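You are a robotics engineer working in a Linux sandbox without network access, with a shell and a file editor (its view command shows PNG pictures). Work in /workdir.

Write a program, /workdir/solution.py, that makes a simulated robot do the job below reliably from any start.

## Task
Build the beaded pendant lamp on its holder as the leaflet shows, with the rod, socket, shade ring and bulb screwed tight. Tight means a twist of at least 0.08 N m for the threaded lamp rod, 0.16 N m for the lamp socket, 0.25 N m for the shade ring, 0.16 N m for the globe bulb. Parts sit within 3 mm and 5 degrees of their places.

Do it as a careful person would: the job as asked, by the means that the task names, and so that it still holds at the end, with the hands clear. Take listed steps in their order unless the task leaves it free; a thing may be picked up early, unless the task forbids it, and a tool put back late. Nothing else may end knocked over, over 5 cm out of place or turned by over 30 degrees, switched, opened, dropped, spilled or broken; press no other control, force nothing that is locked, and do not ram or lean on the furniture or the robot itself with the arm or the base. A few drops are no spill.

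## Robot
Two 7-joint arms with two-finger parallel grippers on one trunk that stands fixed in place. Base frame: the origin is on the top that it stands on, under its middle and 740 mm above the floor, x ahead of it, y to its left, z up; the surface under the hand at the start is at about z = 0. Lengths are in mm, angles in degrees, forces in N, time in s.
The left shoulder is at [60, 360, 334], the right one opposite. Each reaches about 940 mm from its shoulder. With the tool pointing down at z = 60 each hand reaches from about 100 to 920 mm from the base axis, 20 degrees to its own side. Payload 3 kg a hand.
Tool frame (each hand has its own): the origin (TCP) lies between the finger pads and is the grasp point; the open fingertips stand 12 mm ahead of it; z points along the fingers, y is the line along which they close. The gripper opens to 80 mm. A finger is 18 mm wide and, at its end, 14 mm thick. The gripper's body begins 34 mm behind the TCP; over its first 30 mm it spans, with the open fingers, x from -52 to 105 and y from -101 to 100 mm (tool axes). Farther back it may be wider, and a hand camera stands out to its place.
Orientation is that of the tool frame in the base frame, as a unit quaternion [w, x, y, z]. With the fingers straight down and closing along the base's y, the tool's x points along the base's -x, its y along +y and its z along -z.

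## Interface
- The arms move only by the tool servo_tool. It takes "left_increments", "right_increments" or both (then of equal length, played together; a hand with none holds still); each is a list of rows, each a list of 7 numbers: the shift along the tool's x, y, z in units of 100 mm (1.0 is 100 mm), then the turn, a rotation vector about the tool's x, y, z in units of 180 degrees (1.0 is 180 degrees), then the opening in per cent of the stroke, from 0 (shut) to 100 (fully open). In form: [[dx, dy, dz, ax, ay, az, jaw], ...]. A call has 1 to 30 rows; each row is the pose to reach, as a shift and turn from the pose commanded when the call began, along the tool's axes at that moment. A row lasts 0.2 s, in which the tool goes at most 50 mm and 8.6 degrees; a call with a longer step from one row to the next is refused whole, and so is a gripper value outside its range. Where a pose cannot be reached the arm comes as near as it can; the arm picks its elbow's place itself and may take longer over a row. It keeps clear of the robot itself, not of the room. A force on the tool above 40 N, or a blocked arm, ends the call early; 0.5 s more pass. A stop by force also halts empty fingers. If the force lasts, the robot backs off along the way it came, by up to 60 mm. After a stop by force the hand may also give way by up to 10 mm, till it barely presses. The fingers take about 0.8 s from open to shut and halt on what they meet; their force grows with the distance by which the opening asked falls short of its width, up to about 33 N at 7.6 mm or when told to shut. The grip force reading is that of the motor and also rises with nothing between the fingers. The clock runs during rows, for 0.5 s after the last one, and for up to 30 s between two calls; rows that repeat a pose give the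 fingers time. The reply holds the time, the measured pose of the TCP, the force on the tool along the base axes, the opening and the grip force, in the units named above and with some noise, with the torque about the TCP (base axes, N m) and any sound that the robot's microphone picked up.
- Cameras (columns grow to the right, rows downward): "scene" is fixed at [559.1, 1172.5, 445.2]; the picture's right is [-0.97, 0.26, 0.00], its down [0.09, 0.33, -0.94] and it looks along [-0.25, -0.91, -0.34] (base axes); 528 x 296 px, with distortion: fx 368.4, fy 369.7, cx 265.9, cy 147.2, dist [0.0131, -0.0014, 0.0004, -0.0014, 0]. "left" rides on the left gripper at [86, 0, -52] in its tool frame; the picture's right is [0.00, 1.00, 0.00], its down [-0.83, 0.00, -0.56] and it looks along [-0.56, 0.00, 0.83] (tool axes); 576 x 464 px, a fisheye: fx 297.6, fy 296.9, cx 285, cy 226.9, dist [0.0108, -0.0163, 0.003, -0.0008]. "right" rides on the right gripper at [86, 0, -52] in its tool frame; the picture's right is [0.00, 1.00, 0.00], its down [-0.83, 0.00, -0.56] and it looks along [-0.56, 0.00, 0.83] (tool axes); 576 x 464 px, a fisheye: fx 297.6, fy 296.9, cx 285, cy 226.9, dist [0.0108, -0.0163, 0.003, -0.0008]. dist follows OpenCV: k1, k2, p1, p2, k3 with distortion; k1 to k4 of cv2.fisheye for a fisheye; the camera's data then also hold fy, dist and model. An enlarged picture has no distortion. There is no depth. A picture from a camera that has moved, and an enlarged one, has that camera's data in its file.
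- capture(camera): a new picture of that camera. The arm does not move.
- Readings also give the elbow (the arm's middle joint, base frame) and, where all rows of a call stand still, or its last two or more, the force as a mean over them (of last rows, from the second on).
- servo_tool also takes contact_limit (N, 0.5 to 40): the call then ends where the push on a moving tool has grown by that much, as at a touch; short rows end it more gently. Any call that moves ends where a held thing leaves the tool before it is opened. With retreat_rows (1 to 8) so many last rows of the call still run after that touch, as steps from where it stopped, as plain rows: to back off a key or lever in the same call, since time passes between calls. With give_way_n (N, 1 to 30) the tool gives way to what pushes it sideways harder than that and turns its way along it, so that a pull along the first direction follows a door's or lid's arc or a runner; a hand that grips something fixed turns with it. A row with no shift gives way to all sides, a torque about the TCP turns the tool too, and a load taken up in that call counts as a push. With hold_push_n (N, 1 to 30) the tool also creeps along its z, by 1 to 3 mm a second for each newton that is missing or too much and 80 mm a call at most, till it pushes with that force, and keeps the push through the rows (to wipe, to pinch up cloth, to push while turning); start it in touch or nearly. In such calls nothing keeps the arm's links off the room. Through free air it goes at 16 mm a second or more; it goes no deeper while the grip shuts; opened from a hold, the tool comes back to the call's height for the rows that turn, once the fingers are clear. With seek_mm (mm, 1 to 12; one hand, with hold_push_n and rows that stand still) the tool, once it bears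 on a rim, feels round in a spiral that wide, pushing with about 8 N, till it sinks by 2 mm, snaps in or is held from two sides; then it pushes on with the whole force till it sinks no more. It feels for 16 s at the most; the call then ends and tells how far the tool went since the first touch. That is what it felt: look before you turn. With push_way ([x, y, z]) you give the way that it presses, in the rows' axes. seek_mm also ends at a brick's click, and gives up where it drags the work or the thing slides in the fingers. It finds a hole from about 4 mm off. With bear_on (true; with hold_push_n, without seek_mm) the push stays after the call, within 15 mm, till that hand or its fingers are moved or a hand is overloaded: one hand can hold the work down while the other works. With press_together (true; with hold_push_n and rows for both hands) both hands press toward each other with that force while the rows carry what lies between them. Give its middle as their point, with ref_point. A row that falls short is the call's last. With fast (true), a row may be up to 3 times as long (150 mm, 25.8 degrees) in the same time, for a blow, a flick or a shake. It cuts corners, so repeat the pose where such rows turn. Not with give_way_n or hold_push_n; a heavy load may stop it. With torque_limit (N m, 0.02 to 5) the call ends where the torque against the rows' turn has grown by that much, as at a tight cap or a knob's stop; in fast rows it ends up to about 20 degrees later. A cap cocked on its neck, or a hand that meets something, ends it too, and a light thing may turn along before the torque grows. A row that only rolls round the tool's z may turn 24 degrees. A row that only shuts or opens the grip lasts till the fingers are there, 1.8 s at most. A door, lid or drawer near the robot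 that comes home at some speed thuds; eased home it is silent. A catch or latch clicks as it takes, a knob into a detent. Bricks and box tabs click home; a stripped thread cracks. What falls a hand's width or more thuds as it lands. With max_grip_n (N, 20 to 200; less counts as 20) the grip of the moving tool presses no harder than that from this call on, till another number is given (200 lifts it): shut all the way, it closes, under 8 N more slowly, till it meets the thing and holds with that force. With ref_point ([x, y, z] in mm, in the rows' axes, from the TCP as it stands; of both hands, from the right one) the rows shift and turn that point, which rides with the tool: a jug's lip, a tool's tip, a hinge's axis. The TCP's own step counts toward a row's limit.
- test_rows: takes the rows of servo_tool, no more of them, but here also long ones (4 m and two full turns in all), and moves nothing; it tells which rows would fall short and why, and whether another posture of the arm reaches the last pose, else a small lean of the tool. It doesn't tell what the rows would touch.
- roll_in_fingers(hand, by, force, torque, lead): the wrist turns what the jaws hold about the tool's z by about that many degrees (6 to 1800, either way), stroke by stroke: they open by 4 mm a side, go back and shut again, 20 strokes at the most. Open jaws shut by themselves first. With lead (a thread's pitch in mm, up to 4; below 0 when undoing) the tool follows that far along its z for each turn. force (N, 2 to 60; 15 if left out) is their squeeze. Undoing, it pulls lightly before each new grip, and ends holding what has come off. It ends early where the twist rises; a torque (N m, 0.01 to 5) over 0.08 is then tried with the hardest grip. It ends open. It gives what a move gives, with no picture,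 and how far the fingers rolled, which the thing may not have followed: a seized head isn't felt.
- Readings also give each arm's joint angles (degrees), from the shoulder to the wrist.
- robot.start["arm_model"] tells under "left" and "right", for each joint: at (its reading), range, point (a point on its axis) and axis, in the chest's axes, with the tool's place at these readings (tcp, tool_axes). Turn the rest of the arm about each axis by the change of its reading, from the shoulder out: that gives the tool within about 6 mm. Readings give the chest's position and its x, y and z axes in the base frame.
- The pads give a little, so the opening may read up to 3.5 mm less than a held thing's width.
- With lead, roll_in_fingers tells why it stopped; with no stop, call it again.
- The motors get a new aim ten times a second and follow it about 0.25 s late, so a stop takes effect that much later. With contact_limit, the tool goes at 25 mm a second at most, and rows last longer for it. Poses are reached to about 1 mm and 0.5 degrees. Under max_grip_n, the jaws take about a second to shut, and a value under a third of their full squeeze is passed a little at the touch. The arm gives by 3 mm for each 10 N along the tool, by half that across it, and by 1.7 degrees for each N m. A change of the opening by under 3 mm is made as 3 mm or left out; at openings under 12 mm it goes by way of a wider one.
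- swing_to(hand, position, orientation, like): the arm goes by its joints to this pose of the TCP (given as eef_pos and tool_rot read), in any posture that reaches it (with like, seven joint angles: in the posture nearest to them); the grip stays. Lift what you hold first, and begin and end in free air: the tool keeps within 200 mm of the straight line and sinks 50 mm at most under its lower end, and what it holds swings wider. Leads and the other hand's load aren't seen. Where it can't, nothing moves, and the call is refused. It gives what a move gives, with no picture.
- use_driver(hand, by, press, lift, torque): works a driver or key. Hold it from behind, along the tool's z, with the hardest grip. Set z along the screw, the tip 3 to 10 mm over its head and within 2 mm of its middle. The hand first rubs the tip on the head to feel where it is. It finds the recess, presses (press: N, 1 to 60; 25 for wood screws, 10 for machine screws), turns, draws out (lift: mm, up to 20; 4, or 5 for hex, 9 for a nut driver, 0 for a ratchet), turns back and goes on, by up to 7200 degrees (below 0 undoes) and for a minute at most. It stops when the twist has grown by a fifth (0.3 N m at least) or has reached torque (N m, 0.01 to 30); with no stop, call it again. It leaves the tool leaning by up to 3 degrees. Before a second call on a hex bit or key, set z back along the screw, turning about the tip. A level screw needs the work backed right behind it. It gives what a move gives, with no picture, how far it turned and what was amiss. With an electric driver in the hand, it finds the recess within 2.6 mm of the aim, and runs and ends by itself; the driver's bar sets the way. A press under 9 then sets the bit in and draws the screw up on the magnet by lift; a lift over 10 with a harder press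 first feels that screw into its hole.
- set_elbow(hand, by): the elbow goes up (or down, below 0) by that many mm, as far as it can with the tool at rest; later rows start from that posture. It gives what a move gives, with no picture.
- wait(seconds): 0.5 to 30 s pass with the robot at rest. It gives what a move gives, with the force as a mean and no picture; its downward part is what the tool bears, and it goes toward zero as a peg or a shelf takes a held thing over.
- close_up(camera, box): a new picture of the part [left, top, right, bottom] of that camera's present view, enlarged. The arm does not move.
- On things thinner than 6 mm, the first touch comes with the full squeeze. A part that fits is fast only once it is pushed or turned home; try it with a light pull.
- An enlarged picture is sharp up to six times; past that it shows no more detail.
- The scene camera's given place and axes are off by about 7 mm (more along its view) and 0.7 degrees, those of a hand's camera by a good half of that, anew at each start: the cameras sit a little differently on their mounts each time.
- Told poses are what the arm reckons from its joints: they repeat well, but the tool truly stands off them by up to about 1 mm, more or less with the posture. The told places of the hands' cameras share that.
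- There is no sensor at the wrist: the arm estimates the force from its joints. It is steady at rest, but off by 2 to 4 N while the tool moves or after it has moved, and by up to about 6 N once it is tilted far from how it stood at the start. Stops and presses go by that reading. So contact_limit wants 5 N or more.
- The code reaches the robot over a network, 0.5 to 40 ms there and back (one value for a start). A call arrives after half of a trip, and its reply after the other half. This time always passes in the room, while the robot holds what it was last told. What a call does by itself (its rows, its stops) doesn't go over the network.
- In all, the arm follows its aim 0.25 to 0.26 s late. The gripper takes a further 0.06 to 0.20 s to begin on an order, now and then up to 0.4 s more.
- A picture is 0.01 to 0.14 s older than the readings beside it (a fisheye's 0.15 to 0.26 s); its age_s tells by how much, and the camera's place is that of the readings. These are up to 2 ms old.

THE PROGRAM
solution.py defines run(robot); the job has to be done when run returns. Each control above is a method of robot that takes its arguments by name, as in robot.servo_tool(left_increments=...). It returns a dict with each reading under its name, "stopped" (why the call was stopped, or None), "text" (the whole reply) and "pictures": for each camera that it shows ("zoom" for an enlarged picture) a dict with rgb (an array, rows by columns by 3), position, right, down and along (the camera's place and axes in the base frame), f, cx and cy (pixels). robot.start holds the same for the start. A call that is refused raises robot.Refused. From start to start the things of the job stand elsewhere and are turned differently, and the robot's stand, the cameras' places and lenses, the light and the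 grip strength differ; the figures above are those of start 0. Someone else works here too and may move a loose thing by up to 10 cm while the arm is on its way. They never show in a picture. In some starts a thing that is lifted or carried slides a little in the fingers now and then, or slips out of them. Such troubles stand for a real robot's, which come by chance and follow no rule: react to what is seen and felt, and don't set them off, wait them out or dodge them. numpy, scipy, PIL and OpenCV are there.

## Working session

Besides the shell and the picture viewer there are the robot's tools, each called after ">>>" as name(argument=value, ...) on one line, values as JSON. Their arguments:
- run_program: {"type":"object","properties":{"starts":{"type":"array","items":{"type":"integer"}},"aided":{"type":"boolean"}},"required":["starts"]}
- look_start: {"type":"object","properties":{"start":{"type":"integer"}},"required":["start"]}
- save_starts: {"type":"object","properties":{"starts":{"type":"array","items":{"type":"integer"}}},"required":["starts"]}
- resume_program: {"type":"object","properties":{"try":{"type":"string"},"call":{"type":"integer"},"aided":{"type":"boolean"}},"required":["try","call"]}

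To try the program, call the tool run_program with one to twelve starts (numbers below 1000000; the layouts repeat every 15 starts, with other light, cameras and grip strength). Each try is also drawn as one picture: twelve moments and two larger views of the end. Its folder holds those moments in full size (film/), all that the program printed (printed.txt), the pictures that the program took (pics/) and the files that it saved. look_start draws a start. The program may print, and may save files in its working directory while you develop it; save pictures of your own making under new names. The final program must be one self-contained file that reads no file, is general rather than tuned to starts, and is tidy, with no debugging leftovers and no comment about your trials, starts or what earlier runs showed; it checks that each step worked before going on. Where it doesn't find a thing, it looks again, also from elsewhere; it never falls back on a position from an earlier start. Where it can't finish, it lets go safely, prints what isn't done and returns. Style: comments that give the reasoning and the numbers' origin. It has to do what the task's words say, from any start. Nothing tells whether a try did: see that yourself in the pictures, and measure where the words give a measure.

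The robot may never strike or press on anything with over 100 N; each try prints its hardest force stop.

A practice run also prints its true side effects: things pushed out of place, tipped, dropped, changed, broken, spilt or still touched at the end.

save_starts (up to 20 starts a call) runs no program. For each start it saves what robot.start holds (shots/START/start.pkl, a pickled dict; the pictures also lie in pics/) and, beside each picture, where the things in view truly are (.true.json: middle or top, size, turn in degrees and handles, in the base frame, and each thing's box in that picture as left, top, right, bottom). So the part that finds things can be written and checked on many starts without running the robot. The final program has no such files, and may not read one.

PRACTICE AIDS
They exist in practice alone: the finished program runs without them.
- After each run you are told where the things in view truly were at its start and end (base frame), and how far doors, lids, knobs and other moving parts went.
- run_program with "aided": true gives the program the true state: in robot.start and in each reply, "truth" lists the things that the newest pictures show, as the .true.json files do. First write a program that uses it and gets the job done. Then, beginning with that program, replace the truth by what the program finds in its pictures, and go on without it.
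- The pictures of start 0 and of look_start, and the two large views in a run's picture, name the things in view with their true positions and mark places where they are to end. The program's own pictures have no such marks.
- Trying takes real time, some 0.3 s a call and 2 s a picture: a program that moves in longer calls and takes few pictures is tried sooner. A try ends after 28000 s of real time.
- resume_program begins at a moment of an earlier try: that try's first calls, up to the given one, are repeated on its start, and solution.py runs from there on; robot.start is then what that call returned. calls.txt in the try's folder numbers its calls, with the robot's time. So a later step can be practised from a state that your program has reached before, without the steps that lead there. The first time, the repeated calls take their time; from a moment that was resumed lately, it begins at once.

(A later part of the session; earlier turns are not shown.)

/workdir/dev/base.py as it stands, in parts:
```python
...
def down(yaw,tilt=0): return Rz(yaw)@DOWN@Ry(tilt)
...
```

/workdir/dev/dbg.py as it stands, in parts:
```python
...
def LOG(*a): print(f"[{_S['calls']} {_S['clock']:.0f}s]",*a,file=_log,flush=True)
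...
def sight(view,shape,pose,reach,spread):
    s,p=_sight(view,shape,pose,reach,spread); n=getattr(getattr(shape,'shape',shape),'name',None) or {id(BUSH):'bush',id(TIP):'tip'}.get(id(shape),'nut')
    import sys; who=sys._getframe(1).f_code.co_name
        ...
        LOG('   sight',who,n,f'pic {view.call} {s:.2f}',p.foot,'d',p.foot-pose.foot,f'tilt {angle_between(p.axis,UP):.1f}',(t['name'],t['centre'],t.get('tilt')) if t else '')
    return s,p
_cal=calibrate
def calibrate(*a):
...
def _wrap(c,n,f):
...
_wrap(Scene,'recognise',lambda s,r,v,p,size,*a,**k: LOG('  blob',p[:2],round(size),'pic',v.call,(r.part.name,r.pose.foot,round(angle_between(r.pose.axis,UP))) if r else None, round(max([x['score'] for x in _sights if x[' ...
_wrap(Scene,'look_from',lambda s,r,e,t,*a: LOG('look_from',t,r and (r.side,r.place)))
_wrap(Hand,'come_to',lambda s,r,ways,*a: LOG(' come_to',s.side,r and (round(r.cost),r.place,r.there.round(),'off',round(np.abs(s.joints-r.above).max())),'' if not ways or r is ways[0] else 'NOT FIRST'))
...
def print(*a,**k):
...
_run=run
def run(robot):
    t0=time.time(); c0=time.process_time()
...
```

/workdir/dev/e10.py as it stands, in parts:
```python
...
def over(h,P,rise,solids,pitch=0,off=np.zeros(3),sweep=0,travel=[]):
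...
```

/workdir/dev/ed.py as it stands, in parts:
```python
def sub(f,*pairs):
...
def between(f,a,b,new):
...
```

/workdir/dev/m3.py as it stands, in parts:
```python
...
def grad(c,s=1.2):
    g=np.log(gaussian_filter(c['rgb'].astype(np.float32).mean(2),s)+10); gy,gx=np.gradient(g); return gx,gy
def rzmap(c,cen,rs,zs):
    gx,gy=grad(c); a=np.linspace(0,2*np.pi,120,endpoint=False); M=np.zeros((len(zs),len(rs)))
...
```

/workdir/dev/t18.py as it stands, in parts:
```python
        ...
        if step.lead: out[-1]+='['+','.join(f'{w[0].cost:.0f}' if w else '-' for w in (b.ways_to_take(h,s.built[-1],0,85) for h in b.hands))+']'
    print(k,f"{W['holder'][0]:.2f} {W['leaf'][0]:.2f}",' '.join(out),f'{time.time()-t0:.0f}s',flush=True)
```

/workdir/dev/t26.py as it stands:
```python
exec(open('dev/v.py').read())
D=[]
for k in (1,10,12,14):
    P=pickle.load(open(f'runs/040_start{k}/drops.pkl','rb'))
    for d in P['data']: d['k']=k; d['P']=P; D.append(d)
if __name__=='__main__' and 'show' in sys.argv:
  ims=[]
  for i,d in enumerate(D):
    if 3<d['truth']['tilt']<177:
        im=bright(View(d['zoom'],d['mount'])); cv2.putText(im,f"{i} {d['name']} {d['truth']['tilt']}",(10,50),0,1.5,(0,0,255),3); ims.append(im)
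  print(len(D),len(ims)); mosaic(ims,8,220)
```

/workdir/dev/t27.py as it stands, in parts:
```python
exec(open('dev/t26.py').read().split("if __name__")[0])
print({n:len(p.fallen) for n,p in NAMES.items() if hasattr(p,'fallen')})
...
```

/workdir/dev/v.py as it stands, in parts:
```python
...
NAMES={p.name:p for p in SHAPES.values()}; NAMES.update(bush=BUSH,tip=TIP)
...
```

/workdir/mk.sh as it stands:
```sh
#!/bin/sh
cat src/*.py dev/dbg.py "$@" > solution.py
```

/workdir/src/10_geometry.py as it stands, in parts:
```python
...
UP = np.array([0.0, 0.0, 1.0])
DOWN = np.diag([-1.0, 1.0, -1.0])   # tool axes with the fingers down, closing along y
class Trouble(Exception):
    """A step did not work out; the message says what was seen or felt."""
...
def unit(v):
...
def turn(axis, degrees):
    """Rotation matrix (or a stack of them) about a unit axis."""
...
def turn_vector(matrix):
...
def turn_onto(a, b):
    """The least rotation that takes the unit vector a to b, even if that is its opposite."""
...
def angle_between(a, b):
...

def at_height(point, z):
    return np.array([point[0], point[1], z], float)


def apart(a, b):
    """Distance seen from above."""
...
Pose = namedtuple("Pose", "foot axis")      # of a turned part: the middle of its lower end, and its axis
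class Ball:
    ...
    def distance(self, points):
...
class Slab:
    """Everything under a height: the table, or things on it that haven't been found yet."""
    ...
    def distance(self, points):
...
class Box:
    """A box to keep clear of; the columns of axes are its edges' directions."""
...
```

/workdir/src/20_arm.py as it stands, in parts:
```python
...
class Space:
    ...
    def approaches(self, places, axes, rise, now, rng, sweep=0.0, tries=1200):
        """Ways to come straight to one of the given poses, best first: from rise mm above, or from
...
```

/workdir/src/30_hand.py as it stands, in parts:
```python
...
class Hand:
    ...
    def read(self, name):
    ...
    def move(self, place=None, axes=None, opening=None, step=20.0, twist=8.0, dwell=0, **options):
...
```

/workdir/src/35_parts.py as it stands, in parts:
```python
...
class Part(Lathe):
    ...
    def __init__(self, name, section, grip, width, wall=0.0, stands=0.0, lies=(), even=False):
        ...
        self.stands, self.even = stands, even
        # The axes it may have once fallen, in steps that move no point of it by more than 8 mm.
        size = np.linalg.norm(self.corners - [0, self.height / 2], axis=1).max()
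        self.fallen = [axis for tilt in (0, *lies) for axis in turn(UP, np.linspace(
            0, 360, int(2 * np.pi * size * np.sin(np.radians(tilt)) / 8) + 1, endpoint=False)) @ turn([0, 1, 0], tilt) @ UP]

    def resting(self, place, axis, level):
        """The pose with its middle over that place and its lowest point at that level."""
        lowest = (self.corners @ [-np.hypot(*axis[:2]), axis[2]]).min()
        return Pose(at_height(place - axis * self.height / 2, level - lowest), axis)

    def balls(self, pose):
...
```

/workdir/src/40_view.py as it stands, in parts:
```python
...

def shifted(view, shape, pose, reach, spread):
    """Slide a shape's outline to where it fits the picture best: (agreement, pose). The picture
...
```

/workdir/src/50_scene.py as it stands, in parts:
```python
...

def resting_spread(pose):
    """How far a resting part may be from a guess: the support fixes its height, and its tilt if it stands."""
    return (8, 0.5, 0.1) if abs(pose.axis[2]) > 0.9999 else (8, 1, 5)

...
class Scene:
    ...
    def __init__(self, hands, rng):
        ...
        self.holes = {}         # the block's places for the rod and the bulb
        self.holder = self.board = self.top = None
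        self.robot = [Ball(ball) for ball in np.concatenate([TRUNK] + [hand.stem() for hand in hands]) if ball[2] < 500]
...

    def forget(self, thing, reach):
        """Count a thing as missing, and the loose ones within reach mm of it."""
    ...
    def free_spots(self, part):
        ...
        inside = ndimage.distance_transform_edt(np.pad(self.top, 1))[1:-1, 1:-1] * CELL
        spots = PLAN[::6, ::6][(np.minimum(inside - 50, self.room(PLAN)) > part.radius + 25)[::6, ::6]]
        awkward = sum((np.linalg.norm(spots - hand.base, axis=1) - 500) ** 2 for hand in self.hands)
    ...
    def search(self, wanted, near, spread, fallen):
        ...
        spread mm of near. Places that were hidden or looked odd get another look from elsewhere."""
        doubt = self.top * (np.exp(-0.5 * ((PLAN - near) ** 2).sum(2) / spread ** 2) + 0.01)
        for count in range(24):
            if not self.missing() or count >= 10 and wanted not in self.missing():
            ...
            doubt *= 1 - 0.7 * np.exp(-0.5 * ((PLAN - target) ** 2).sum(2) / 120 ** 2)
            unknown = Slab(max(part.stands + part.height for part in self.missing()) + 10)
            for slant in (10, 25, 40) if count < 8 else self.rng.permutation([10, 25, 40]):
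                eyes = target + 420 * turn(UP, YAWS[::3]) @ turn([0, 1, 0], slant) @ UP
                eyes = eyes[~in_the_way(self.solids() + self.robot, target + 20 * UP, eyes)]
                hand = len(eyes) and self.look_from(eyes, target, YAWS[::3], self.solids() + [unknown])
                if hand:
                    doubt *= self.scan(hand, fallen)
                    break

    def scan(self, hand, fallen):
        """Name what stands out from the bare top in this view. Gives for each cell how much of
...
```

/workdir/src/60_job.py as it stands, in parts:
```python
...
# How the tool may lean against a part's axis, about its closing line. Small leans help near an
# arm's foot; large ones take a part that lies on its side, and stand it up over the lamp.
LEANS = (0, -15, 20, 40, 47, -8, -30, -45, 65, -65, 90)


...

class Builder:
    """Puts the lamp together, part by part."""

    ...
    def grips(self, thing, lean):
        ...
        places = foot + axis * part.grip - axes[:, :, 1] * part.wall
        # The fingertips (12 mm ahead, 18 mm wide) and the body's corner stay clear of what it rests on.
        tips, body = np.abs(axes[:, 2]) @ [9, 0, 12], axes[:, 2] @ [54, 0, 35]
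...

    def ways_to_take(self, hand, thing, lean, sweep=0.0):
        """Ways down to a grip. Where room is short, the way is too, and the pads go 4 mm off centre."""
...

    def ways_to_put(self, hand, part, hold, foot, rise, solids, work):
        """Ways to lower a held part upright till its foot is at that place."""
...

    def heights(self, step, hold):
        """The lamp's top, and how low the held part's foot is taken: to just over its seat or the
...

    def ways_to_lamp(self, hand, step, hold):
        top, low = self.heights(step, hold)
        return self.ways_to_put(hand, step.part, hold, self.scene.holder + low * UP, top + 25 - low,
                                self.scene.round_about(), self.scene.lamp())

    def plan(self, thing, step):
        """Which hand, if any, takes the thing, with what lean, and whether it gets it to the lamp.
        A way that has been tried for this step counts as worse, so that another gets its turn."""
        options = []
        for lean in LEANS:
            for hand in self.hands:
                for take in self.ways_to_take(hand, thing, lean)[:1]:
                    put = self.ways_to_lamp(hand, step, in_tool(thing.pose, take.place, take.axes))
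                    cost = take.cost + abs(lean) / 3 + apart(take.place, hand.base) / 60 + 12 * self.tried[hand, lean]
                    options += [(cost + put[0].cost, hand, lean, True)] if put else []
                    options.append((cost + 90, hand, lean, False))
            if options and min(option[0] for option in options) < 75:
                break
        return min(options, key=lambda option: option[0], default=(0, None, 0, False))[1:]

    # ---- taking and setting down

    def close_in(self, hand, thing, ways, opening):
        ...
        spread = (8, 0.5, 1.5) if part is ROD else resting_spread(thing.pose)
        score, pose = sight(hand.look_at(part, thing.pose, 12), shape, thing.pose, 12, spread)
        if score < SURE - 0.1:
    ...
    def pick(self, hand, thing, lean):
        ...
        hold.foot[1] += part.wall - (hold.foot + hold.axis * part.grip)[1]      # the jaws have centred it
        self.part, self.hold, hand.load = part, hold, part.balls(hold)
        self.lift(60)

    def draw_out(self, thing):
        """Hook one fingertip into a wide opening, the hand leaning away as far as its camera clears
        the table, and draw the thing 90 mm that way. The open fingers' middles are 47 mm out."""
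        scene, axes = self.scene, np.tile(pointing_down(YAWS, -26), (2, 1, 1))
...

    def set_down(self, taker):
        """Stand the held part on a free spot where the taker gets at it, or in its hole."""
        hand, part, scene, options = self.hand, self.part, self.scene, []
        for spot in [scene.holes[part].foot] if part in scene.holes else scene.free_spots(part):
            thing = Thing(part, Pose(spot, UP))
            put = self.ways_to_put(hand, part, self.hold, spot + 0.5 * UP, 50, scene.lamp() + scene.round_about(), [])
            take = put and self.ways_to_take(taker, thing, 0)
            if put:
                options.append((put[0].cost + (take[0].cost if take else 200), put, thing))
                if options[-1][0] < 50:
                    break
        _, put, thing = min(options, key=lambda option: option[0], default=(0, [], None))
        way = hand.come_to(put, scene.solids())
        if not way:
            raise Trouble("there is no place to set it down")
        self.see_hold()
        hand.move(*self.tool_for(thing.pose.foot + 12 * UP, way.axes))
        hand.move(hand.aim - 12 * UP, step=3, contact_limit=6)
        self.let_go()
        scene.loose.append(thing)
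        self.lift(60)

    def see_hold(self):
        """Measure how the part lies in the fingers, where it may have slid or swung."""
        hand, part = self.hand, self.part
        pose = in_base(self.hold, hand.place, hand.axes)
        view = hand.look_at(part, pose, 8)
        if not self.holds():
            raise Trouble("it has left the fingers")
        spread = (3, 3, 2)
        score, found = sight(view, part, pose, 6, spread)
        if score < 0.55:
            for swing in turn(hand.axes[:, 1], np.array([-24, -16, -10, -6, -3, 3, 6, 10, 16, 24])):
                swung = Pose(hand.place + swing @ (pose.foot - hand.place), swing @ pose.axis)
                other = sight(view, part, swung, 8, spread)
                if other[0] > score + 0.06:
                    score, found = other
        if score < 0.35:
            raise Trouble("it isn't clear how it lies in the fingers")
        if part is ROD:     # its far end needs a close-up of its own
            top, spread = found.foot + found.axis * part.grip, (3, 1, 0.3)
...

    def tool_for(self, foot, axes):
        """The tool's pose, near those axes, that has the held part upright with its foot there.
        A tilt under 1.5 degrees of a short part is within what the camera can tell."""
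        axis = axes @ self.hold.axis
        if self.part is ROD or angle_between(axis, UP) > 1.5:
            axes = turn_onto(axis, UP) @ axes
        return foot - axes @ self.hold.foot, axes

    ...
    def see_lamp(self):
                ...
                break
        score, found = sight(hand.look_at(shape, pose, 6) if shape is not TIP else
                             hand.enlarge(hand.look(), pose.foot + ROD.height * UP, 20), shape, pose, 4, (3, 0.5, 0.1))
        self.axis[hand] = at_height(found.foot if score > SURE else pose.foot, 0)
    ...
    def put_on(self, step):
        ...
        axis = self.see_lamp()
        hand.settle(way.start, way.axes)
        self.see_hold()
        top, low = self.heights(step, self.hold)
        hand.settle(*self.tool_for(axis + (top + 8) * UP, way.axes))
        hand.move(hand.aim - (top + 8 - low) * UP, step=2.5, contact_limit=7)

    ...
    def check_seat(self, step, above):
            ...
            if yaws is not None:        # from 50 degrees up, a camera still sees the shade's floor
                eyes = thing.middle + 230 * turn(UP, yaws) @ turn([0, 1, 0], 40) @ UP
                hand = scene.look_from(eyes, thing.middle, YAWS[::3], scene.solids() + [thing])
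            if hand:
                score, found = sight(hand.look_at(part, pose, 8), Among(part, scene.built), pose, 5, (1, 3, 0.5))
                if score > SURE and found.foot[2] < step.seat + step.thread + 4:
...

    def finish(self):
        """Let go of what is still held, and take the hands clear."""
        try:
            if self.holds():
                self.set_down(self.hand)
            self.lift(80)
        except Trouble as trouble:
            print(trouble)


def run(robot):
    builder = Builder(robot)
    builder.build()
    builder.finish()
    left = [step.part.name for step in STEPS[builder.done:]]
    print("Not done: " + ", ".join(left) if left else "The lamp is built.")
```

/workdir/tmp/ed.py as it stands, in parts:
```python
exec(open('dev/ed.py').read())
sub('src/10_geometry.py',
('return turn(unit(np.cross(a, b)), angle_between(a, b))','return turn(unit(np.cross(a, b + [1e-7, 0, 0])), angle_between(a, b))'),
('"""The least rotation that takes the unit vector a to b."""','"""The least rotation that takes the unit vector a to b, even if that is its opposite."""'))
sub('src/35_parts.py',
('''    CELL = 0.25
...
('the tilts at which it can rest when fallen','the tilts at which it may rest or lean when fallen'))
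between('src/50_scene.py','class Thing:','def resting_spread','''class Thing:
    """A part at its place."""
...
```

```bash
cd /workdir && cat dev/ed.py && cat dev/v.py | head -40 && cat > tmp/edit1.py <<'EOF'
exec(open('dev/ed.py').read())
# ---- views
between('src/40_view.py','def shifted(view','@@END@@','') if False else None
s=open('src/40_view.py').read()
s=s[:s.index('def shifted(view')]+'''# A pose with its agreement, and its merit, which also counts how many edges it explains.
Guess = namedtuple("Guess", "merit score pose")


def rate(views, shape, pose):
    outlines = [shape.outline(pose, view.place) for view in views]
    scores, counts = np.array([(agreement(view, outline, 0.35), len(view.trace(*outline)[0]))
                               for view, outline in zip(views, outlines)]).T
    return Guess((scores - 0.35) @ counts, scores.mean(), pose)


def best_first(guesses):
    return sorted(guesses, key=lambda guess: -guess.merit)


def shifted(view, shape, pose, reach, spread):
    """Slide a shape's outline to where it fits the picture best. The picture gives a ray;
    the place on it is the likeliest by the spread."""
    outline = shape.outline(pose, view.place)
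    score, ray = slide(view, outline, reach, min(0.5 + reach / 20, 1.3))
    start, firm = view.place - outline[0].mean(0), np.array(spread, float)[[0, 0, 1]] ** -2
    return Guess((score - 0.3) * len(view.trace(*outline)[0]), score,
                 Pose(pose.foot + start - ray * (firm * start @ ray) / (firm * ray @ ray), pose.axis))


def sightings(view, shape, poses, reach, spread):
    """The likeliest guesses at a shape that is within reach mm of one of the poses, best first."""
    slid = best_first(shifted(view, shape, pose, reach, spread) for pose in poses)[:5]
    return best_first(rate([view], shape, fit([view], shape, guess.pose, spread)) for guess in slid)


def sight(view, shape, pose, reach, spread):
    """Find a shape within reach mm of a pose."""
    return sightings(view, shape, [pose], reach, spread)[0]


def sight_twice(first, second, part, pose):
    """Settle a guess from the first view by a second one. The first leaves open how far off the part
    is, and of the thin rod also how it leans toward the camera and which way round it lies."""
    views, middle = [first, second], part.middle(pose)
    ray = unit(first.place - middle)
    points, along = part.outline(pose, second.place)
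    swings = turn(unit(np.cross(ray, pose.axis)), np.arange(-24, 25, 1.5) if part is ROD else [0])
    swing, place = max(((swing, middle + depth * ray) for swing in swings for depth in range(-40, 50, 2)), key=lambda way:
                       agreement(second, ((points - middle) @ way[0].T + way[1], along @ way[0].T), 1.3))
    pose = fit(views, part, Pose(place + swing @ (pose.foot - middle), swing @ pose.axis), (8, 8, 8))
    if part is ROD:
        poses = [Pose(part.middle(pose) + (slip - part.height / 2) * axis, axis)
                 for axis in (pose.axis, -pose.axis) for slip in range(-30, 31, 2)]
        pose = fit(views, part, best_first(rate(views, part, pose) for pose in poses)[0].pose, (3, 3, 2))
    return rate(views, part, pose)
'''
open('src/40_view.py','w').write(s)
EOF
python tmp/edit1.py && cat > dev/t28.py <<'EOF'
exec(open('dev/t26.py').read().split("if __name__")[0])
def one(view,part,point,reach):
    px=view.project(point)
    poses=[part.resting(0*UP,a,10) for a in part.fallen]
    poses=[Pose(p.foot+at_height(view.on_level(px,part.middle(p)[2]),0),p.axis) for p in poses]
    return sightings(view,part,poses,reach,(8,10,8))
rng=np.random.default_rng(0); ims=[]
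for i,d in enumerate(D):
    if sys.argv[1]=='rod':
        if d['name']!='rod': continue
    elif i%2!=int(sys.argv[1]) or d['name']=='rod': continue
    part=NAMES[d['name']]; c=np.array(d['truth']['centre']); tilt=d['truth']['tilt']
    if part is ROD and tilt<3: continue
    v=View(d['zoom'],d['mount']); t0=time.time(); G=one(v,part,c+at_height(rng.uniform(-15,15,3),0),75 if part is ROD else 40)
    def rep(m,s,p):
        a=angle_between(p.axis,UP); e=min(abs(a-tilt),abs(180-a-tilt)) if part.even else abs(a-tilt)
        return f"m{m:.0f} s{s:.2f} dt{e:.0f} d{np.abs(part.middle(p)-c).max():.0f}"
    line=f"{i} {part.name} {tilt:.0f} | {rep(*G[0])}"
    o=[e for e in D if e is not d and e['truth'] is d['truth']]
    if o:
        v2=View(o[0]['zoom'],o[0]['mount']); g=best_first(sight_twice(v,v2,part,g.pose) for g in G)[0]
        line+=f" | a{angle_between(v.place-c,v2.place-c):.0f} "+rep(*g)
        if part is ROD: line+=f" {abs(np.cross(unit(v.place-c),unit(v2.place-c))@g.pose.axis):.2f} {np.round(g.pose.axis,2).tolist()}"
    print(line,f'{time.time()-t0:.0f}s',flush=True)
EOF
python dev/t28.py rod
```

```text
def sub(f,*pairs):
    s=open(f).read()
    for a,b in pairs:
        assert s.count(a)==1,(f,a,s.count(a)); s=s.replace(a,b)
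    open(f,'w').write(s)
def between(f,a,b,new):
    s=open(f).read(); i=s.index(a); j=s.index(b,i) if b else len(s); open(f,'w').write(s[:i]+new+s[j:])
import pickle,glob,sys,time
exec(''.join(open(f).read() for f in sorted(glob.glob('/workdir/src/[1234]*.py'))))
np.set_printoptions(precision=2,suppress=True,linewidth=200)
def draw(v,outline,im=None,col=(0,0,255)):
    im=np.ascontiguousarray((255*(v.rgb[...,::-1]/255.)**0.75).astype(np.uint8)) if im is None else im
    for p in v.trace(*outline)[1]: cv2.circle(im,tuple((p*8).astype(int).tolist()),8,col,-1,cv2.LINE_AA,3)
    return im
def mosaic(ims,cols,w,f='tmp/a.png'):
    ims=[cv2.resize(i,(w,w*i.shape[0]//i.shape[1]),interpolation=cv2.INTER_AREA) for i in ims]; h=max(i.shape[0] for i in ims); ims=[np.pad(i,((0,h-i.shape[0]),(0,0),(0,0))) for i in ims]
    while len(ims)%cols: ims.append(ims[0]*0)
    cv2.imwrite(f,np.vstack([np.hstack(ims[i:i+cols]) for i in range(0,len(ims),cols)]))
def tool(d):
    st=d['st']; return np.array(st[d['side']+'_eef_pos']),Rotation.from_quat(np.roll(st[d['side']+'_tool_rot'],-1)).as_matrix()
SHAPES={'threaded lamp rod':ROD,'pendant canopy':CANOPY,'brass collar':COLLAR,'large ribbed bead':LARGE,'medium ribbed bead':MEDIUM,'small ribbed bead':SMALL,'socket cup':CUP,'lamp socket':SOCKET,'drum shade':SHADE,'shade ring':RING,'globe bulb':BULB}
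def survey(k): return pickle.load(open(glob.glob(f'/workdir/runs/02[01]_start{k}/survey.pkl')[0],'rb'))
_S={}
def robot_balls(k,st):
    if k not in _S: S=pickle.load(open(f'/workdir/shots/{k%15}/start.pkl','rb')); _S[k]=[Linkage(S,s) for s in('left','right')]
    out=[TRUNK]
    for a,s in zip(_S[k],('left','right')):
        c,r=a.balls(np.array(st[s+'_joint angles']),finger_balls(st[s+'_gripper_width'])); out.append(np.c_[c[0],r])
    return np.concatenate(out)
import json
def pic(run,n,mount=None):
    calls=[int(l.split()[0]) for l in open(f'/workdir/runs/{run}/calls.txt') if l.split()[-1] in('capture','close_up')]; f=sorted(glob.glob(f'/workdir/runs/{run}/pics/*.png'),key=lambda f:int(f.split('/')[-1].split('_')[0]))[3:][calls.index(n)]; j=json.load(open(f[:-4]+'.json')); j['rgb']=cv2.imread(f)[...,::-1].copy()
    if mount is None: mount=next((s['mount'] for s in sights(run) if s['call']==n),np.zeros(6))
    return View(j,mount)
def sights(run): return pickle.load(open(f'/workdir/runs/{run}/sights.pkl','rb'))
NAMES={p.name:p for p in SHAPES.values()}; NAMES.update(bush=BUSH,tip=TIP)
def bright(v): return np.ascontiguousarray((255*(v.rgb[...,::-1]/255.)**0.75).astype(np.uint8))
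0 rod 99 | m56 s0.65 dt0 d2 | a16 m110 s0.64 dt1 d3 0.27 [0.59, -0.79, -0.17] 18s
1 rod 99 | m44 s0.58 dt1 d1 | a16 m112 s0.65 dt1 d3 0.27 [0.59, -0.79, -0.17] 18s
21 rod 91 | m55 s0.63 dt5 d8 | a32 m77 s0.55 dt3 d4 0.48 [-0.38, 0.92, -0.07] 18s
22 rod 91 | m20 s0.45 dt7 d29 | a32 m63 s0.52 dt0 d1 0.48 [-0.35, 0.94, -0.02] 19s
37 rod 91 | m40 s0.55 dt6 d12 | a28 m55 s0.49 dt0 d4 0.44 [0.03, -1.0, -0.02] 18s
38 rod 91 | m59 s0.65 dt4 d2 | a28 m112 s0.63 dt2 d1 0.45 [0.01, -1.0, -0.05] 19s
46 rod 91 | m36 s0.53 dt5 d17 11s
```

```bash
cd /workdir && (python dev/t28.py 0 > tmp/o0.txt & python dev/t28.py 1 > tmp/o1.txt; wait); cat tmp/o0.txt tmp/o1.txt | sort -n | sed 's/ bead//; s/socket cup/cup/' | paste - - 
```

```text
2 bulb 0 | m47 s0.85 dt10 d3 2s	3 bulb 0 | m40 s0.59 dt48 d10 2s
4 bulb 76 | m74 s0.77 dt5 d2 2s	5 socket 104 | m107 s0.77 dt0 d2 | a26 m206 s0.76 dt1 d1 4s
6 socket 104 | m108 s0.78 dt1 d3 | a26 m208 s0.76 dt0 d1 4s	7 large 145 | m76 s0.78 dt0 d1 | a29 m146 s0.80 dt0 d2 2s
8 large 145 | m79 s0.87 dt0 d1 | a29 m145 s0.80 dt0 d2 2s	9 medium 16 | m63 s0.70 dt0 d2 1s
10 small 180 | m75 s0.74 dt0 d5 | a29 m82 s0.59 dt4 d1 1s	11 small 180 | m85 s0.85 dt0 d2 | a29 m98 s0.63 dt0 d2 1s
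12 small 0 | m76 s0.75 dt0 d5 | a24 m155 s0.79 dt0 d2 1s	13 small 0 | m82 s0.85 dt0 d3 | a24 m148 s0.78 dt0 d2 1s
14 collar 0 | m139 s0.88 dt6 d1 | a28 m237 s0.81 dt4 d2 1s	15 collar 0 | m130 s0.87 dt0 d2 | a28 m261 s0.88 dt1 d3 1s
16 collar 90 | m52 s0.76 dt3 d6 | a16 m110 s0.72 dt3 d3 1s	17 collar 90 | m5 s0.37 dt51 d3 | a16 m-2 s0.35 dt50 d3 1s
23 bulb 0 | m46 s0.75 dt2 d2 2s	24 bulb 76 | m62 s0.70 dt5 d6 | a35 m94 s0.62 dt0 d2 3s
25 bulb 76 | m51 s0.64 dt2 d1 | a35 m73 s0.56 dt2 d1 3s	26 cup 0 | m143 s0.78 dt1 d2 | a16 m262 s0.74 dt1 d1 2s
27 cup 0 | m78 s0.59 dt7 d5 | a16 m256 s0.74 dt1 d1 2s	28 cup 26 | m87 s0.61 dt6 d2 2s
29 large 0 | m58 s0.67 dt1 d8 | a11 m92 s0.61 dt1 d2 2s	30 large 0 | m56 s0.67 dt0 d1 | a11 m91 s0.61 dt1 d2 2s
31 large 78 | m75 s0.88 dt0 d1 | a33 m138 s0.85 dt2 d1 2s	32 large 78 | m71 s0.91 dt0 d1 | a33 m138 s0.86 dt2 d1 2s
33 medium 0 | m82 s0.78 dt0 d3 | a13 m164 s0.80 dt0 d2 1s	34 medium 0 | m94 s0.87 dt0 d2 | a13 m165 s0.80 dt0 d2 1s
39 bulb 0 | m51 s0.73 dt3 d2 2s	40 socket 0 | m164 s0.76 dt1 d2 | a25 m302 s0.73 dt1 d3 4s
41 socket 0 | m151 s0.73 dt0 d2 | a25 m301 s0.73 dt1 d3 4s	42 large 0 | m68 s0.71 dt0 d8 | a15 m74 s0.56 dt1 d2 2s
43 large 0 | m62 s0.71 dt1 d4 | a15 m75 s0.56 dt2 d2 2s	47 socket 98 | m4 s0.37 dt12 d7 4s
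48 large 0 | m59 s0.67 dt0 d8 | a34 m94 s0.62 dt1 d1 2s	49 large 0 | m56 s0.67 dt1 d1 | a34 m93 s0.61 dt1 d1 2s
50 large 37 | m74 s0.78 dt1 d1 1s	51 medium 90 | m44 s0.91 dt0 d2 | a19 m100 s0.88 dt0 d2 1s
52 medium 90 | m63 s0.88 dt0 d2 | a19 m105 s0.90 dt0 d2 1s	
```

```bash
cd /workdir && cat > tmp/edit2.py <<'EOF'
exec(open('dev/ed.py').read())
sub('src/35_parts.py',
("""        # The axes it may have once fallen, in steps that move no point of it by more than 8 mm.
        size = np.linalg.norm(self.corners - [0, self.height / 2], axis=1).max()
        self.fallen = [axis for tilt in (0, *lies) for axis in turn(UP, np.linspace(
            0, 360, int(2 * np.pi * size * np.sin(np.radians(tilt)) / 8) + 1, endpoint=False)) @ turn([0, 1, 0], tilt) @ UP]

    def resting(self, place, axis, level):
        \"\"\"The pose with its middle over that place and its lowest point at that level.\"\"\"
        lowest = (self.corners @ [-np.hypot(*axis[:2]), axis[2]]).min()
        return Pose(at_height(place - axis * self.height / 2, level - lowest), axis)
""","""        self.size = np.linalg.norm(self.corners - [0, self.height / 2], axis=1).max()       # from its middle
        self.fallen = []        # the axes it may have, in steps that move no point of it by more than 8 mm
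        for tilt in (0, *lies):
            count = int(2 * np.pi * self.size * np.sin(np.radians(tilt)) / 8) + 1
            self.fallen += list(slanted(np.arange(count) * 360 / count, tilt))

    def level(self, pose):
        \"\"\"The height of its lowest point.\"\"\"
        return pose.foot[2] + (self.corners @ [-np.hypot(*pose.axis[:2]), pose.axis[2]]).min()

    def resting(self, view, pixel, axis, level):
        \"\"\"The pose that has its middle in that pixel and its lowest point at that level.\"\"\"
        centred = Pose(-axis * self.height / 2, axis)
        return Pose(view.on_level(pixel, level - self.level(centred)) + centred.foot, axis)
"""))
sub('src/10_geometry.py',
('''def at_height(point, z):''','''def slanted(yaws, tilt):
    """Directions that lean from the vertical by tilt, toward each of the yaws."""
    return turn(UP, yaws) @ turn([0, 1, 0], tilt) @ UP


def at_height(point, z):'''))
f='src/50_scene.py'
sub(f,
("return (8, 0.5, 0.1) if abs(pose.axis[2]) > 0.9999 else (8, 1, 5)","return (8, 0.5, 0.1) if pose.axis[2] > 0.9999 else (8, 1, 2)"),
("self.holder = self.board = self.top = None","self.decoys = []        # places that have looked like a fallen part from one side only\n        self.holder = self.board = self.block = self.top = None"),
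("part.radius + 25)[::6","part.size + 25)[::6"),
('''def resting_spread(pose):''','''# Where a fallen part seems to lie, with the close-up that shows it and the likeliest guesses from that.
Suspect = namedtuple("Suspect", "merit middle view guesses")


def resting_spread(pose):'''),
('''        doubt = self.top * (np.exp(-0.5 * ((PLAN - near) ** 2).sum(2) / spread ** 2) + 0.01)
''','''        likely = np.exp(-0.5 * ((PLAN - near) ** 2).sum(2) / spread ** 2) + 0.01
        doubt, self.decoys = self.top * likely, []
'''),
("eyes = target + 420 * turn(UP, YAWS[::3]) @ turn([0, 1, 0], slant) @ UP","eyes = target + 420 * slanted(YAWS[::3], slant)"),
("doubt *= self.scan(hand, fallen)","doubt *= self.scan(hand, wanted if fallen else None, likely)"))
between(f,'    def scan(self',None,'''    def scan(self, hand, lost, likely):
        """Name what stands out from the bare top in this view; the lost part, if any, may have fallen
        over. Gives for each cell how much of the doubt about it is left."""
        view, cells = hand.look(), PLAN + 8 * UP
        shown = self.top & view.unhidden(cells) & (unit(view.place - cells)[..., 2] > 0.72)
        odd = shown & (sample(materials(view, hand.top_colour), view.project(cells))[..., 0] < 0.5)
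        blobs = odd.copy()
        blobs[odd] = ~in_the_way(self.solids(), cells[odd], view.place)
        sizes = ndimage.distance_transform_edt(ndimage.binary_fill_holes(blobs)) * CELL
        # A fallen part may also lie on known things, so their cells are looked at too, though last.
        suspects = self.suspects(hand, view, lost, (sizes + 2 * odd) * likely) if lost in self.missing() else []
        while self.missing() and sizes.max() > 8:
            point, size = cells.reshape(-1, 3)[sizes.argmax()], sizes.max()
            thing = self.recognise(hand.enlarge(view, point, 1.3 * size + 35), point, size, suspects)
            sizes[np.linalg.norm(cells - point, axis=2) < 1.4 * size + 4] = 0
            if thing:
                sizes[sizes > 0] *= ~in_the_way([thing], cells[sizes > 0], view.place)
        for part in (BULB, ROD):
            if part in self.missing():
                self.look_in_block(hand, view, part, suspects)
        for suspect in suspects[:2]:
            if lost in self.missing() and not self.confirm(lost, suspect):
                self.decoys.append(suspect.middle)
        return np.where(odd, 0.6, ~shown)

    def recognise(self, view, point, size, suspects):
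        """Note the standing part that explains most of the edges round a blob of that radius."""
        guesses = {}
        for part in {step.part for step in STEPS[len(self.built):]} - {ROD}:
            if 0.45 * size < part.radius < 1.3 * size + 25:
                pose = part.resting(view, view.project(point), UP, part.stands)
                guesses[part] = sight(view, part, pose, 22, resting_spread(pose))
        part = max(guesses, key=lambda part: guesses[part].merit, default=None)
        return part and self.note(part, guesses[part], suspects)

    def note(self, part, guess, suspects=()):
        """Add a part that was seen, unless a fallen one explains that place better; gives the thing,
        or None. If none of its kind is missing, and it is plain to see, the nearest one has moved."""
        thing, missing = Thing(part, guess.pose), part in self.missing()
        if guess.score < (SURE if missing else SURE + 0.12) or any(
                other.merit > 1.1 * guess.merit and apart(other.middle, thing.middle) < part.radius + 10
                for other in suspects):
            return None
        alike = [other for other in self.loose if other.part is part]
        nearest = min(alike, key=lambda other: apart(other.middle, thing.middle), default=None)
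        if nearest and (not missing or apart(nearest.middle, thing.middle) < 15):
            self.loose.remove(nearest)
        self.loose.append(thing)
        return thing

    def look_in_block(self, hand, view, part, suspects):
        """Bulb and rod stand 58 mm apart in a block. The rod is too thin to make a blob. Once dropped
        back into their wide holes, the rod may lean by 8 degrees and the bulb by 22."""
        bulb = self.holes.get(BULB, next((thing.pose for thing in self.loose if thing.part is BULB), None))
        if bulb is None or apart(bulb.foot, view.place) > 260:
            return
        if part in self.holes:
            poses = [Pose(self.holes[part].foot, axis) for share in (0.1, 0.4, 0.7, 1)
                     for axis in slanted(YAWS[::3], share * (8 if part is ROD else 22))]
        else:
            poses = [Pose(at_height(bulb.foot, ROD.stands) + 58 * way, UP) for way in slanted(YAWS, 90)]
        view = hand.enlarge(view, bulb.foot + part.height / 2 * UP, part.height / 2 + 35)
        rod = self.note(part, sightings(view, part, poses, 6, (4, 0.5, 1))[0], suspects)
        if rod and not self.holes:
            self.holes = {BULB: bulb, ROD: Pose(rod.pose.foot, UP)}
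            x, y, _ = way = unit(at_height(rod.pose.foot - bulb.foot, 0))
            self.block = Box(at_height(bulb.foot, 0) + 24 * way, turn(UP, np.degrees(np.arctan2(y, x))), [134, 56, 52])
            self.fixed.append(self.block)

    def suspects(self, hand, view, part, interest):
        """Where a fallen part may lie, likeliest first. Every way it can lie is tried on close-ups
        round the cells of most interest, till it is plain to see in one."""
        found, reach = [], max(40, 0.9 * part.size)
        taken = self.decoys + [thing.middle for thing in self.loose if thing.part is part]
        for _ in range(12):
            if interest.max() <= 0:
                break
            point = PLAN.reshape(-1, 3)[interest.argmax()] + 8 * UP
            interest = interest * (np.linalg.norm(PLAN - point, axis=2) > reach)
            close = hand.enlarge(view, point, part.size + reach)
            # What it rests on is between 0 and 26 mm high.
            poses = [part.resting(close, close.project(point), axis, 10) for axis in part.fallen]
            guesses = sightings(close, part, poses, reach, (8, 10, 8))
            merit, score, pose = guesses[0]
            middle = part.middle(pose)
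            fresh = all(apart(middle, place) > 15 for place in taken)
            taken.append(middle)
            if score > SURE - 0.05:
                found.append(Suspect(merit * (1 if fresh else 0.3), middle, close, guesses))
            if score > 0.65 and fresh:
                break
        return best_first(found)

    def confirm(self, part, suspect):
        """Look at a suspect from a second side, and note it if both views agree on a pose that is not
        just a piece of some other thing. Gives the thing, or None."""
        ways = np.concatenate([slanted(YAWS[::2], slant) for slant in (8, 22, 36)])
        parallax = np.cross(ways, unit(suspect.view.place - suspect.middle))
        parallax = np.abs(parallax @ suspect.guesses[0].pose.axis) if part is ROD else np.linalg.norm(parallax, axis=1)
        eyes = suspect.middle + 360 * ways[parallax > 0.42]       # 25 degrees apart
        eyes = eyes[~in_the_way(self.solids() + self.robot, suspect.middle + 18 * UP, eyes)]
        hand = len(eyes) and self.look_from(eyes, suspect.middle, YAWS[::3], self.solids() + [self.unknown()])
        if not hand:
            return None
        second = hand.look_at(part, suspect.guesses[0].pose, 30)
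        merit, score, (foot, axis) = best_first(sight_twice(suspect.view, second, part, guess.pose)
                                                for guess in suspect.guesses)[0]
        points = part.outline(Pose(foot, axis), second.place)[0]
        if np.mean(np.min([solid.distance(points) for solid in self.solids() + [Slab(0)]], 0) < 1.5) > 0.5:
            return None
        if part.even and axis[2] < 0:
            foot, axis = foot + axis * part.height, -axis
        if part not in self.holes and angle_between(axis, UP) < 6 and foot[2] < 4:
            foot, axis = foot + (axis - UP) * part.height / 2, UP
        level = part.level(Pose(foot, axis))
        # Two views agreeing count for more than one, and within 4 mm of the table it rests on that.
        return self.note(part, Guess(merit, score + 0.03, Pose(foot - level * (level < 4) * UP, axis)))
''')
sub(f,("""            unknown = Slab(max(part.stands + part.height for part in self.missing()) + 10)
""",""),("self.solids() + [unknown])","self.solids() + [self.unknown()])"),
('''    def forget(self, thing, reach):''','''    def unknown(self):
        """The layer in which the missing parts may be."""
        return Slab(max(part.stands + part.height for part in self.missing()) + 30)

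    def forget(self, thing, reach):'''))

f='src/60_job.py'
sub(f,
('''# arm's foot; large ones take a part that lies on its side, and stand it up over the lamp.
LEANS = (0, -15, 20, 40, 47, -8, -30, -45, 65, -65, 90)
''','''# arm's foot; large ones take a part that lies on its side, and stand it up over the lamp; the
# last two take one that is upside down. The rod has those at which the camera sees its lower end.
LEANS = (0, -15, 20, 40, 47, -8, -30, -45, 60, -60, 75, -75, 85, -85, 150, -150)
ROD_LEANS = (0, -15, 20, 40, 47, -8, -30, 75, 85)
'''),
('''class Builder:
''','''def upright(axis):
    """The tool's axes, all the way round, in which a direction given in them points up."""
    return turn(UP, YAWS) @ turn_onto(DOWN @ axis, UP) @ DOWN


def headroom(axes):
    """How high the TCP must be for the fingertips (12 mm ahead, 18 mm wide) to clear a level
    by 1.5 mm, and for the corner of the gripper's body to clear it by 3.5 mm."""
    return np.abs(axes[:, 2]) @ [9, 0, 12] + 1.5, axes[:, 2] @ [54, 0, 35] + 3.5


class Builder:
'''),
("        for lean in LEANS:\n","        for lean in ROD_LEANS if thing.part is ROD else LEANS:\n"),
("score, pose = sight(hand.look_at(part, thing.pose, 12)","_, score, pose = sight(hand.look_at(part, thing.pose, 12)"),
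("""hold, part.balls(hold)
        self.lift(60)
""","""hold, part.balls(hold)
        fallen = angle_between(pose.axis, UP) > 10
        self.lift(60 + part.grip * fallen)      # a fallen part may swing down in the fingers
        if fallen:
            self.see_hold()
"""),
("score, found = sight(hand.look_at(shape, pose, 6) if shape is not TIP else\n                             hand.enlarge(hand.look(), pose.foot + ROD.height * UP, 20), shape, pose, 4, (3, 0.5, 0.1))",
 "view = hand.enlarge(hand.look(), pose.foot + ROD.height * UP, 20) if shape is TIP else hand.look_at(shape, pose, 6)\n        _, score, found = sight(view, shape, pose, 4, (3, 0.5, 0.1))"),
("score, found = sight(hand.look_at(part, pose, 8), Among","_, score, found = sight(hand.look_at(part, pose, 8), Among"),
("230 * turn(UP, yaws) @ turn([0, 1, 0], 40) @ UP","230 * slanted(yaws, 40)"),
("""        hand.settle(way.start, way.axes)
        self.see_hold()
        top, low = self.heights(step, self.hold)
        hand.settle(*self.tool_for(axis + (top + 8) * UP, way.axes))
""","""        hand.settle(way.start, way.axes)
        self.see_hold()
        top, low = self.heights(step, self.hold)
        hand.settle(*self.tool_for(axis + (top + 8) * UP, way.axes))
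"""),
("""        axis = axes @ self.hold.axis
        if self.part""","""        axis = axes @ self.hold.axis
        if angle_between(axis, UP) > 12:        # the way there has to be planned anew
            raise Trouble("it has swung in the fingers")
        if self.part"""))
between(f,"        # The fingertips (12 mm ahead","    def ways_to_take","""        level, (tips, body) = max(part.level(thing.pose), 0), headroom(axes)
        raised = np.maximum(level + np.maximum(tips, body) - places[:, 2], 0)
        holds = raised < tips - 2.5         # the tips still reach under the place of the grip
        return (places + raised[:, None] * UP)[holds], axes[holds]

""")
between(f,"    def ways_to_put","    def heights","")
between(f,"    def ways_to_lamp","    def plan",'''    def ways_to_lamp(self, hand, step, hold):
        """Ways to lower a held part onto the lamp, upright."""
        scene, axes, (top, low) = self.scene, upright(hold.axis), self.heights(step, hold)
        return hand.approaches(scene.holder + low * UP - axes @ hold.foot, axes, top + 25 - low, scene.round_about(),
                               scene.lamp(), step.part.width + 10, step.part.balls(hold))

    def ways_to_table(self, spot, pitch):
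        """Ways to lower the held part onto a spot, as near upright as a tool pitched by no more than
        that has it. If the hand would touch down first, the part may drop the last 10 mm."""
        hand, part, hold, scene = self.hand, self.part, self.hold, self.scene
        lean = turn_vector(turn_onto(-UP, hold.axis))
        axes = upright(turn(unit(lean), min(np.linalg.norm(lean), pitch)) @ -UP)
        pose = in_base(hold, 0 * UP, axes[0])
        depth = 0.5 - part.level(pose)
        height = max(depth, *(room[0] - spot[2] for room in headroom(axes)))
        places = spot - axes @ (at_height(part.middle(pose), -height) @ axes[0])
        work = [scene.block] if spot[2] > 0 else []
        solids = [solid for solid in scene.solids() if solid not in work]
        return hand.approaches(places, axes, 50, solids, work, part.width + 10, hand.load) if height < depth + 10 else []

''')
between(f,"    def set_down","    def tool_for",'''    def set_down(self, taker):
        """Stand the held part in its hole, or on a free spot where the taker gets at it. Where the
        table is in a leaning hand's way, the hand leans less, and the part is left to settle."""
        hand, part, scene = self.hand, self.part, self.scene
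        tries = [([scene.holes[part].foot], 180)] if part in scene.holes else []
        for spots, pitch in tries + [(scene.free_spots(part), pitch) for pitch in (75, 60, 45, 30, 15, 0)]:
            options = []
            for spot in spots:
                put = self.ways_to_table(spot, pitch)
                take = put and self.ways_to_take(taker, Thing(part, Pose(spot, UP)), 0)
                options += [(put[0].cost + (take[0].cost if take else 200), put, spot)] if put else []
                if put and options[-1][0] < 50:
                    break
            _, put, spot = min(options, key=lambda option: option[0], default=(0, [], None))
            way = hand.come_to(put, scene.solids())
            if way:
                break
        else:
            raise Trouble("there is no place to set it down")
        place, axes, stands = way.place, way.axes, angle_between(way.axes @ self.hold.axis, UP) < 1
        if stands:
            self.see_hold()
            place, axes = self.tool_for(spot, axes)
            place[2] = max(place[2], way.place[2] - 2)
        hand.settle(place + 25 * UP, axes)
        hand.move(place, step=3, contact_limit=6)
        self.let_go()
        self.last_seen = spot
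        scene.loose += [Thing(part, Pose(spot, UP))] if stands else []
        self.lift(60)

    def see_hold(self):
        """Measure how the part lies in the fingers, where it may have slid, or swung about the closing line."""
        hand, part = self.hand, self.part
        pose = in_base(self.hold, hand.place, hand.axes)
        view = hand.look_at(part, pose, 8)
        if not self.holds():
            raise Trouble("it has left the fingers")
        best = sight(view, part, pose, 6, (3, 3, 2))
        if best.score < 0.55 or self.troubles:
            swings = turn(hand.axes[:, 1], np.arange(-90, 90, min(10, 400 / part.grip)))     # 7 mm at its foot
            poses = [Pose(hand.place + swing @ (pose.foot - hand.place), swing @ pose.axis) for swing in swings]
            swung = sightings(view, part, poses, 8, (3, 3, 5))[0]
            if swung.merit > best.merit + 0.15 * abs(best.merit) + 5:
                best = swung
        if best.score < 0.35:
            raise Trouble("it isn't clear how it lies in the fingers")
        found = best.pose
        if part is ROD:     # its far end needs a close-up of its own
            top, spread = found.foot + found.axis * part.grip, (3, 1, 0.3)
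            found = Pose(found.foot + found.axis * (part.grip - (hand.place - found.foot) @ found.axis) * 0.5, found.axis)
            view = hand.look_at(Nut.SHAFT, found, 5)
            nut = max(map(Nut, range(0, 60, 4)), key=lambda nut: shifted(view, nut, found, 5, spread).score)
            _, score, end = sight(view, nut, found, 5, spread)
            if score > SURE:
                found = Pose(end.foot, unit(top - end.foot))
        self.hold = in_tool(found, hand.place, hand.axes)
        hand.load = part.balls(self.hold)

''')
between(f,"    def finish","def run(",'''    def finish(self):
        """Let go of what is still held, if need be right below where it is, and take the hand clear."""
        for release in (lambda: self.set_down(self.hand), self.lower):
            try:
                if self.holds():
                    release()
            except Trouble as trouble:
                print(trouble)
        self.back_off()

    def lower(self):
        """Straight down till something bears the held part, and let it go."""
        self.hand.move(at_height(self.hand.aim, 10), contact_limit=6)
        self.let_go()


''')
sub('dev/dbg.py',
("""    s,p=_sight(view,shape,pose,reach,spread); n=""","""    g=_sight(view,shape,pose,reach,spread); _,s,p=g; n="""),
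("    return s,p\n","    return g\n"),
("_wrap(Scene,'look_from'","""def _G(g): return f'm{g.merit:.0f} s{g.score:.2f} {g.pose.foot} {np.round(g.pose.axis,2).tolist()}'
_wrap(Scene,'suspects',lambda s,r,h,v,p,*a: LOG('  suspects',p.name,'pic',v.call,[(x.view.call,round(x.merit),_G(x.guesses[0])) for x in r[:3]]))
_wrap(Scene,'confirm',lambda s,r,p,x: LOG('  confirm',p.name,r and (r.middle,round(angle_between(r.pose.axis,UP))),[(t['centre'],t.get('tilt')) for t in _S['truth'] if apart(t['centre'],x.middle)<30]))
_wrap(Scene,'note',lambda s,r,p,g,*a: LOG('   note',p.name,_G(g),bool(r)))
_wrap(Scene,'look_from'"""))
s=open('dev/dbg.py').read(); import re
s=re.sub(r"_wrap\(Scene,'recognise'.*\n","",s); open('dev/dbg.py','w').write(s)
EOF
python tmp/edit2.py; cat dev/t18.py; cat dev/lg.sh
```

```text
# offline planning of all steps for the true layouts
import sys,glob,pickle,time
exec(''.join(open(f).read() for f in sorted(glob.glob('/workdir/src/*.py'))))
np.set_printoptions(precision=0,suppress=True,linewidth=200)
SH={'threaded lamp rod':ROD,'pendant canopy':CANOPY,'brass collar':COLLAR,'large ribbed bead':LARGE,'medium ribbed bead':MEDIUM,'small ribbed bead':SMALL,'socket cup':CUP,'lamp socket':SOCKET,'drum shade':SHADE,'shade ring':RING,'globe bulb':BULB}
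def setup(k):
    try: return pickle.load(open(f'tmp/world{k}.pkl','rb'))
    except FileNotFoundError: pass
    D=pickle.load(open(glob.glob(f'/workdir/runs/02[01]_start{k}/survey.pkl')[0],'rb'))
    S=pickle.load(open(f'/workdir/shots/{k}/start.pkl','rb')); L=[Linkage(S,s) for s in('left','right')]
    vs={'left':[],'right':[]}; T=[]
    for d in D:
        balls=[TRUNK]
        for a,s in zip(L,vs):
            c,r=a.balls(np.array(d['st'][s+'_joint angles']),finger_balls(80)); balls.append(np.c_[c[0],r])
        vs[d['side']].append(View(d['full'],np.zeros(6),np.concatenate(balls)))
        for t in d['truth']:
            if t['name'] in SH and not any(u['name']==t['name'] and apart(u['centre'],t['centre'])<3 for u in T): T.append(t)
    looks=[(v,materials(v,top_colour(vs[s]))) for s in vs for v in vs[s]]
    W=dict(T=T,holder=best_place(looks,HOLDER_MARKS,np.arange(0,180,2)),leaf=best_place(looks,LEAFLET_MARKS,np.arange(0,360,2)),top=table_top(looks))
    sc,p,y,_=calibrate([v for v in vs['right'] if v.unhidden(W['holder'][1])],*W['holder'][1:]); W['holder2']=(p,y)
    pickle.dump(W,open(f'tmp/world{k}.pkl','wb')); return W
def world(k):
    W=setup(k)
    class Rb: start=pickle.load(open(f'/workdir/shots/{k}/start.pkl','rb'))
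    b=Builder(Rb); s=b.scene; s.holder,yaw=W['holder2']
    s.holder=np.array([202.,244,0] if k in(0,3) else [270,-85.5,0] if k==11 else [270,14.5,0])
    s.board=Box(s.holder,turn(UP,yaw),[162,162,37]); s.top=W['top']
    _,place,ly=W['leaf']; axes=turn(UP,ly)@turn([0,1,0],LEAN); s.fixed=[Box(place+axes@[80,0,148],axes,[180,440,317])]
    s.loose=[Thing(SH[t['name']],Pose(at_height(t['centre'],SH[t['name']].stands),UP)) for t in W['T']]
    bulb,rod=(next(t.pose for t in s.loose if t.part is p) for p in(BULB,ROD)); s.holes={BULB:bulb,ROD:rod}
    x,y,_=way=unit(at_height(rod.foot-bulb.foot,0)); s.fixed.append(Box(at_height(bulb.foot,0)+24*way,turn(UP,np.degrees(np.arctan2(y,x))),[134,56,52]))
    return b,W
if __name__=='__main__':
  for k in map(int,sys.argv[1:]):
    b,W=world(k); s=b.scene; out=[]; t0=time.time()
    for step in STEPS:
        if step.part in s.missing(): out.append('?'); th=None
        else:
            th=b.find(step.part); h,lean,direct=b.plan(th,step)
            while not h and b.hands[0].leeway<8:
                for x in b.hands: x.leeway+=2.5
                h,lean,direct=b.plan(th,step); out.append('+')
            c=b.ways_to_take(h,th,lean)[0].cost if h and b.ways_to_take(h,th,lean) else -1
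            out.append(f"{step.part.name[:4]}:{h.side[0] if h else 'NONE'}{lean or ''}{'' if direct else '!'}({c:.0f})"); s.forget(th,0)
        for x in b.hands: x.leeway=0
        s.built.append(Thing(step.part,Pose(s.holder+step.seat*UP,UP))); b.done+=1
        if step.lead: out[-1]+='['+','.join(f'{w[0].cost:.0f}' if w else '-' for w in (b.ways_to_take(h,s.built[-1],0,85) for h in b.hands))+']'
    print(k,f"{W['holder'][0]:.2f} {W['leaf'][0]:.2f}",' '.join(out),f'{time.time()-t0:.0f}s',flush=True)
#!/bin/sh
# condensed log: lg.sh RUNDIR [from-pattern]
awk -v pat="${2:-PLAN}" '$0~pat{f=1} f' $1/log.txt | awk '{ if ($3=="refused") {n++} else { if(n) printf("(%d refused) ",n); n=0; print } }' | sed 's/array//g; s/  */ /g' | cut -c1-${W:-210}
```

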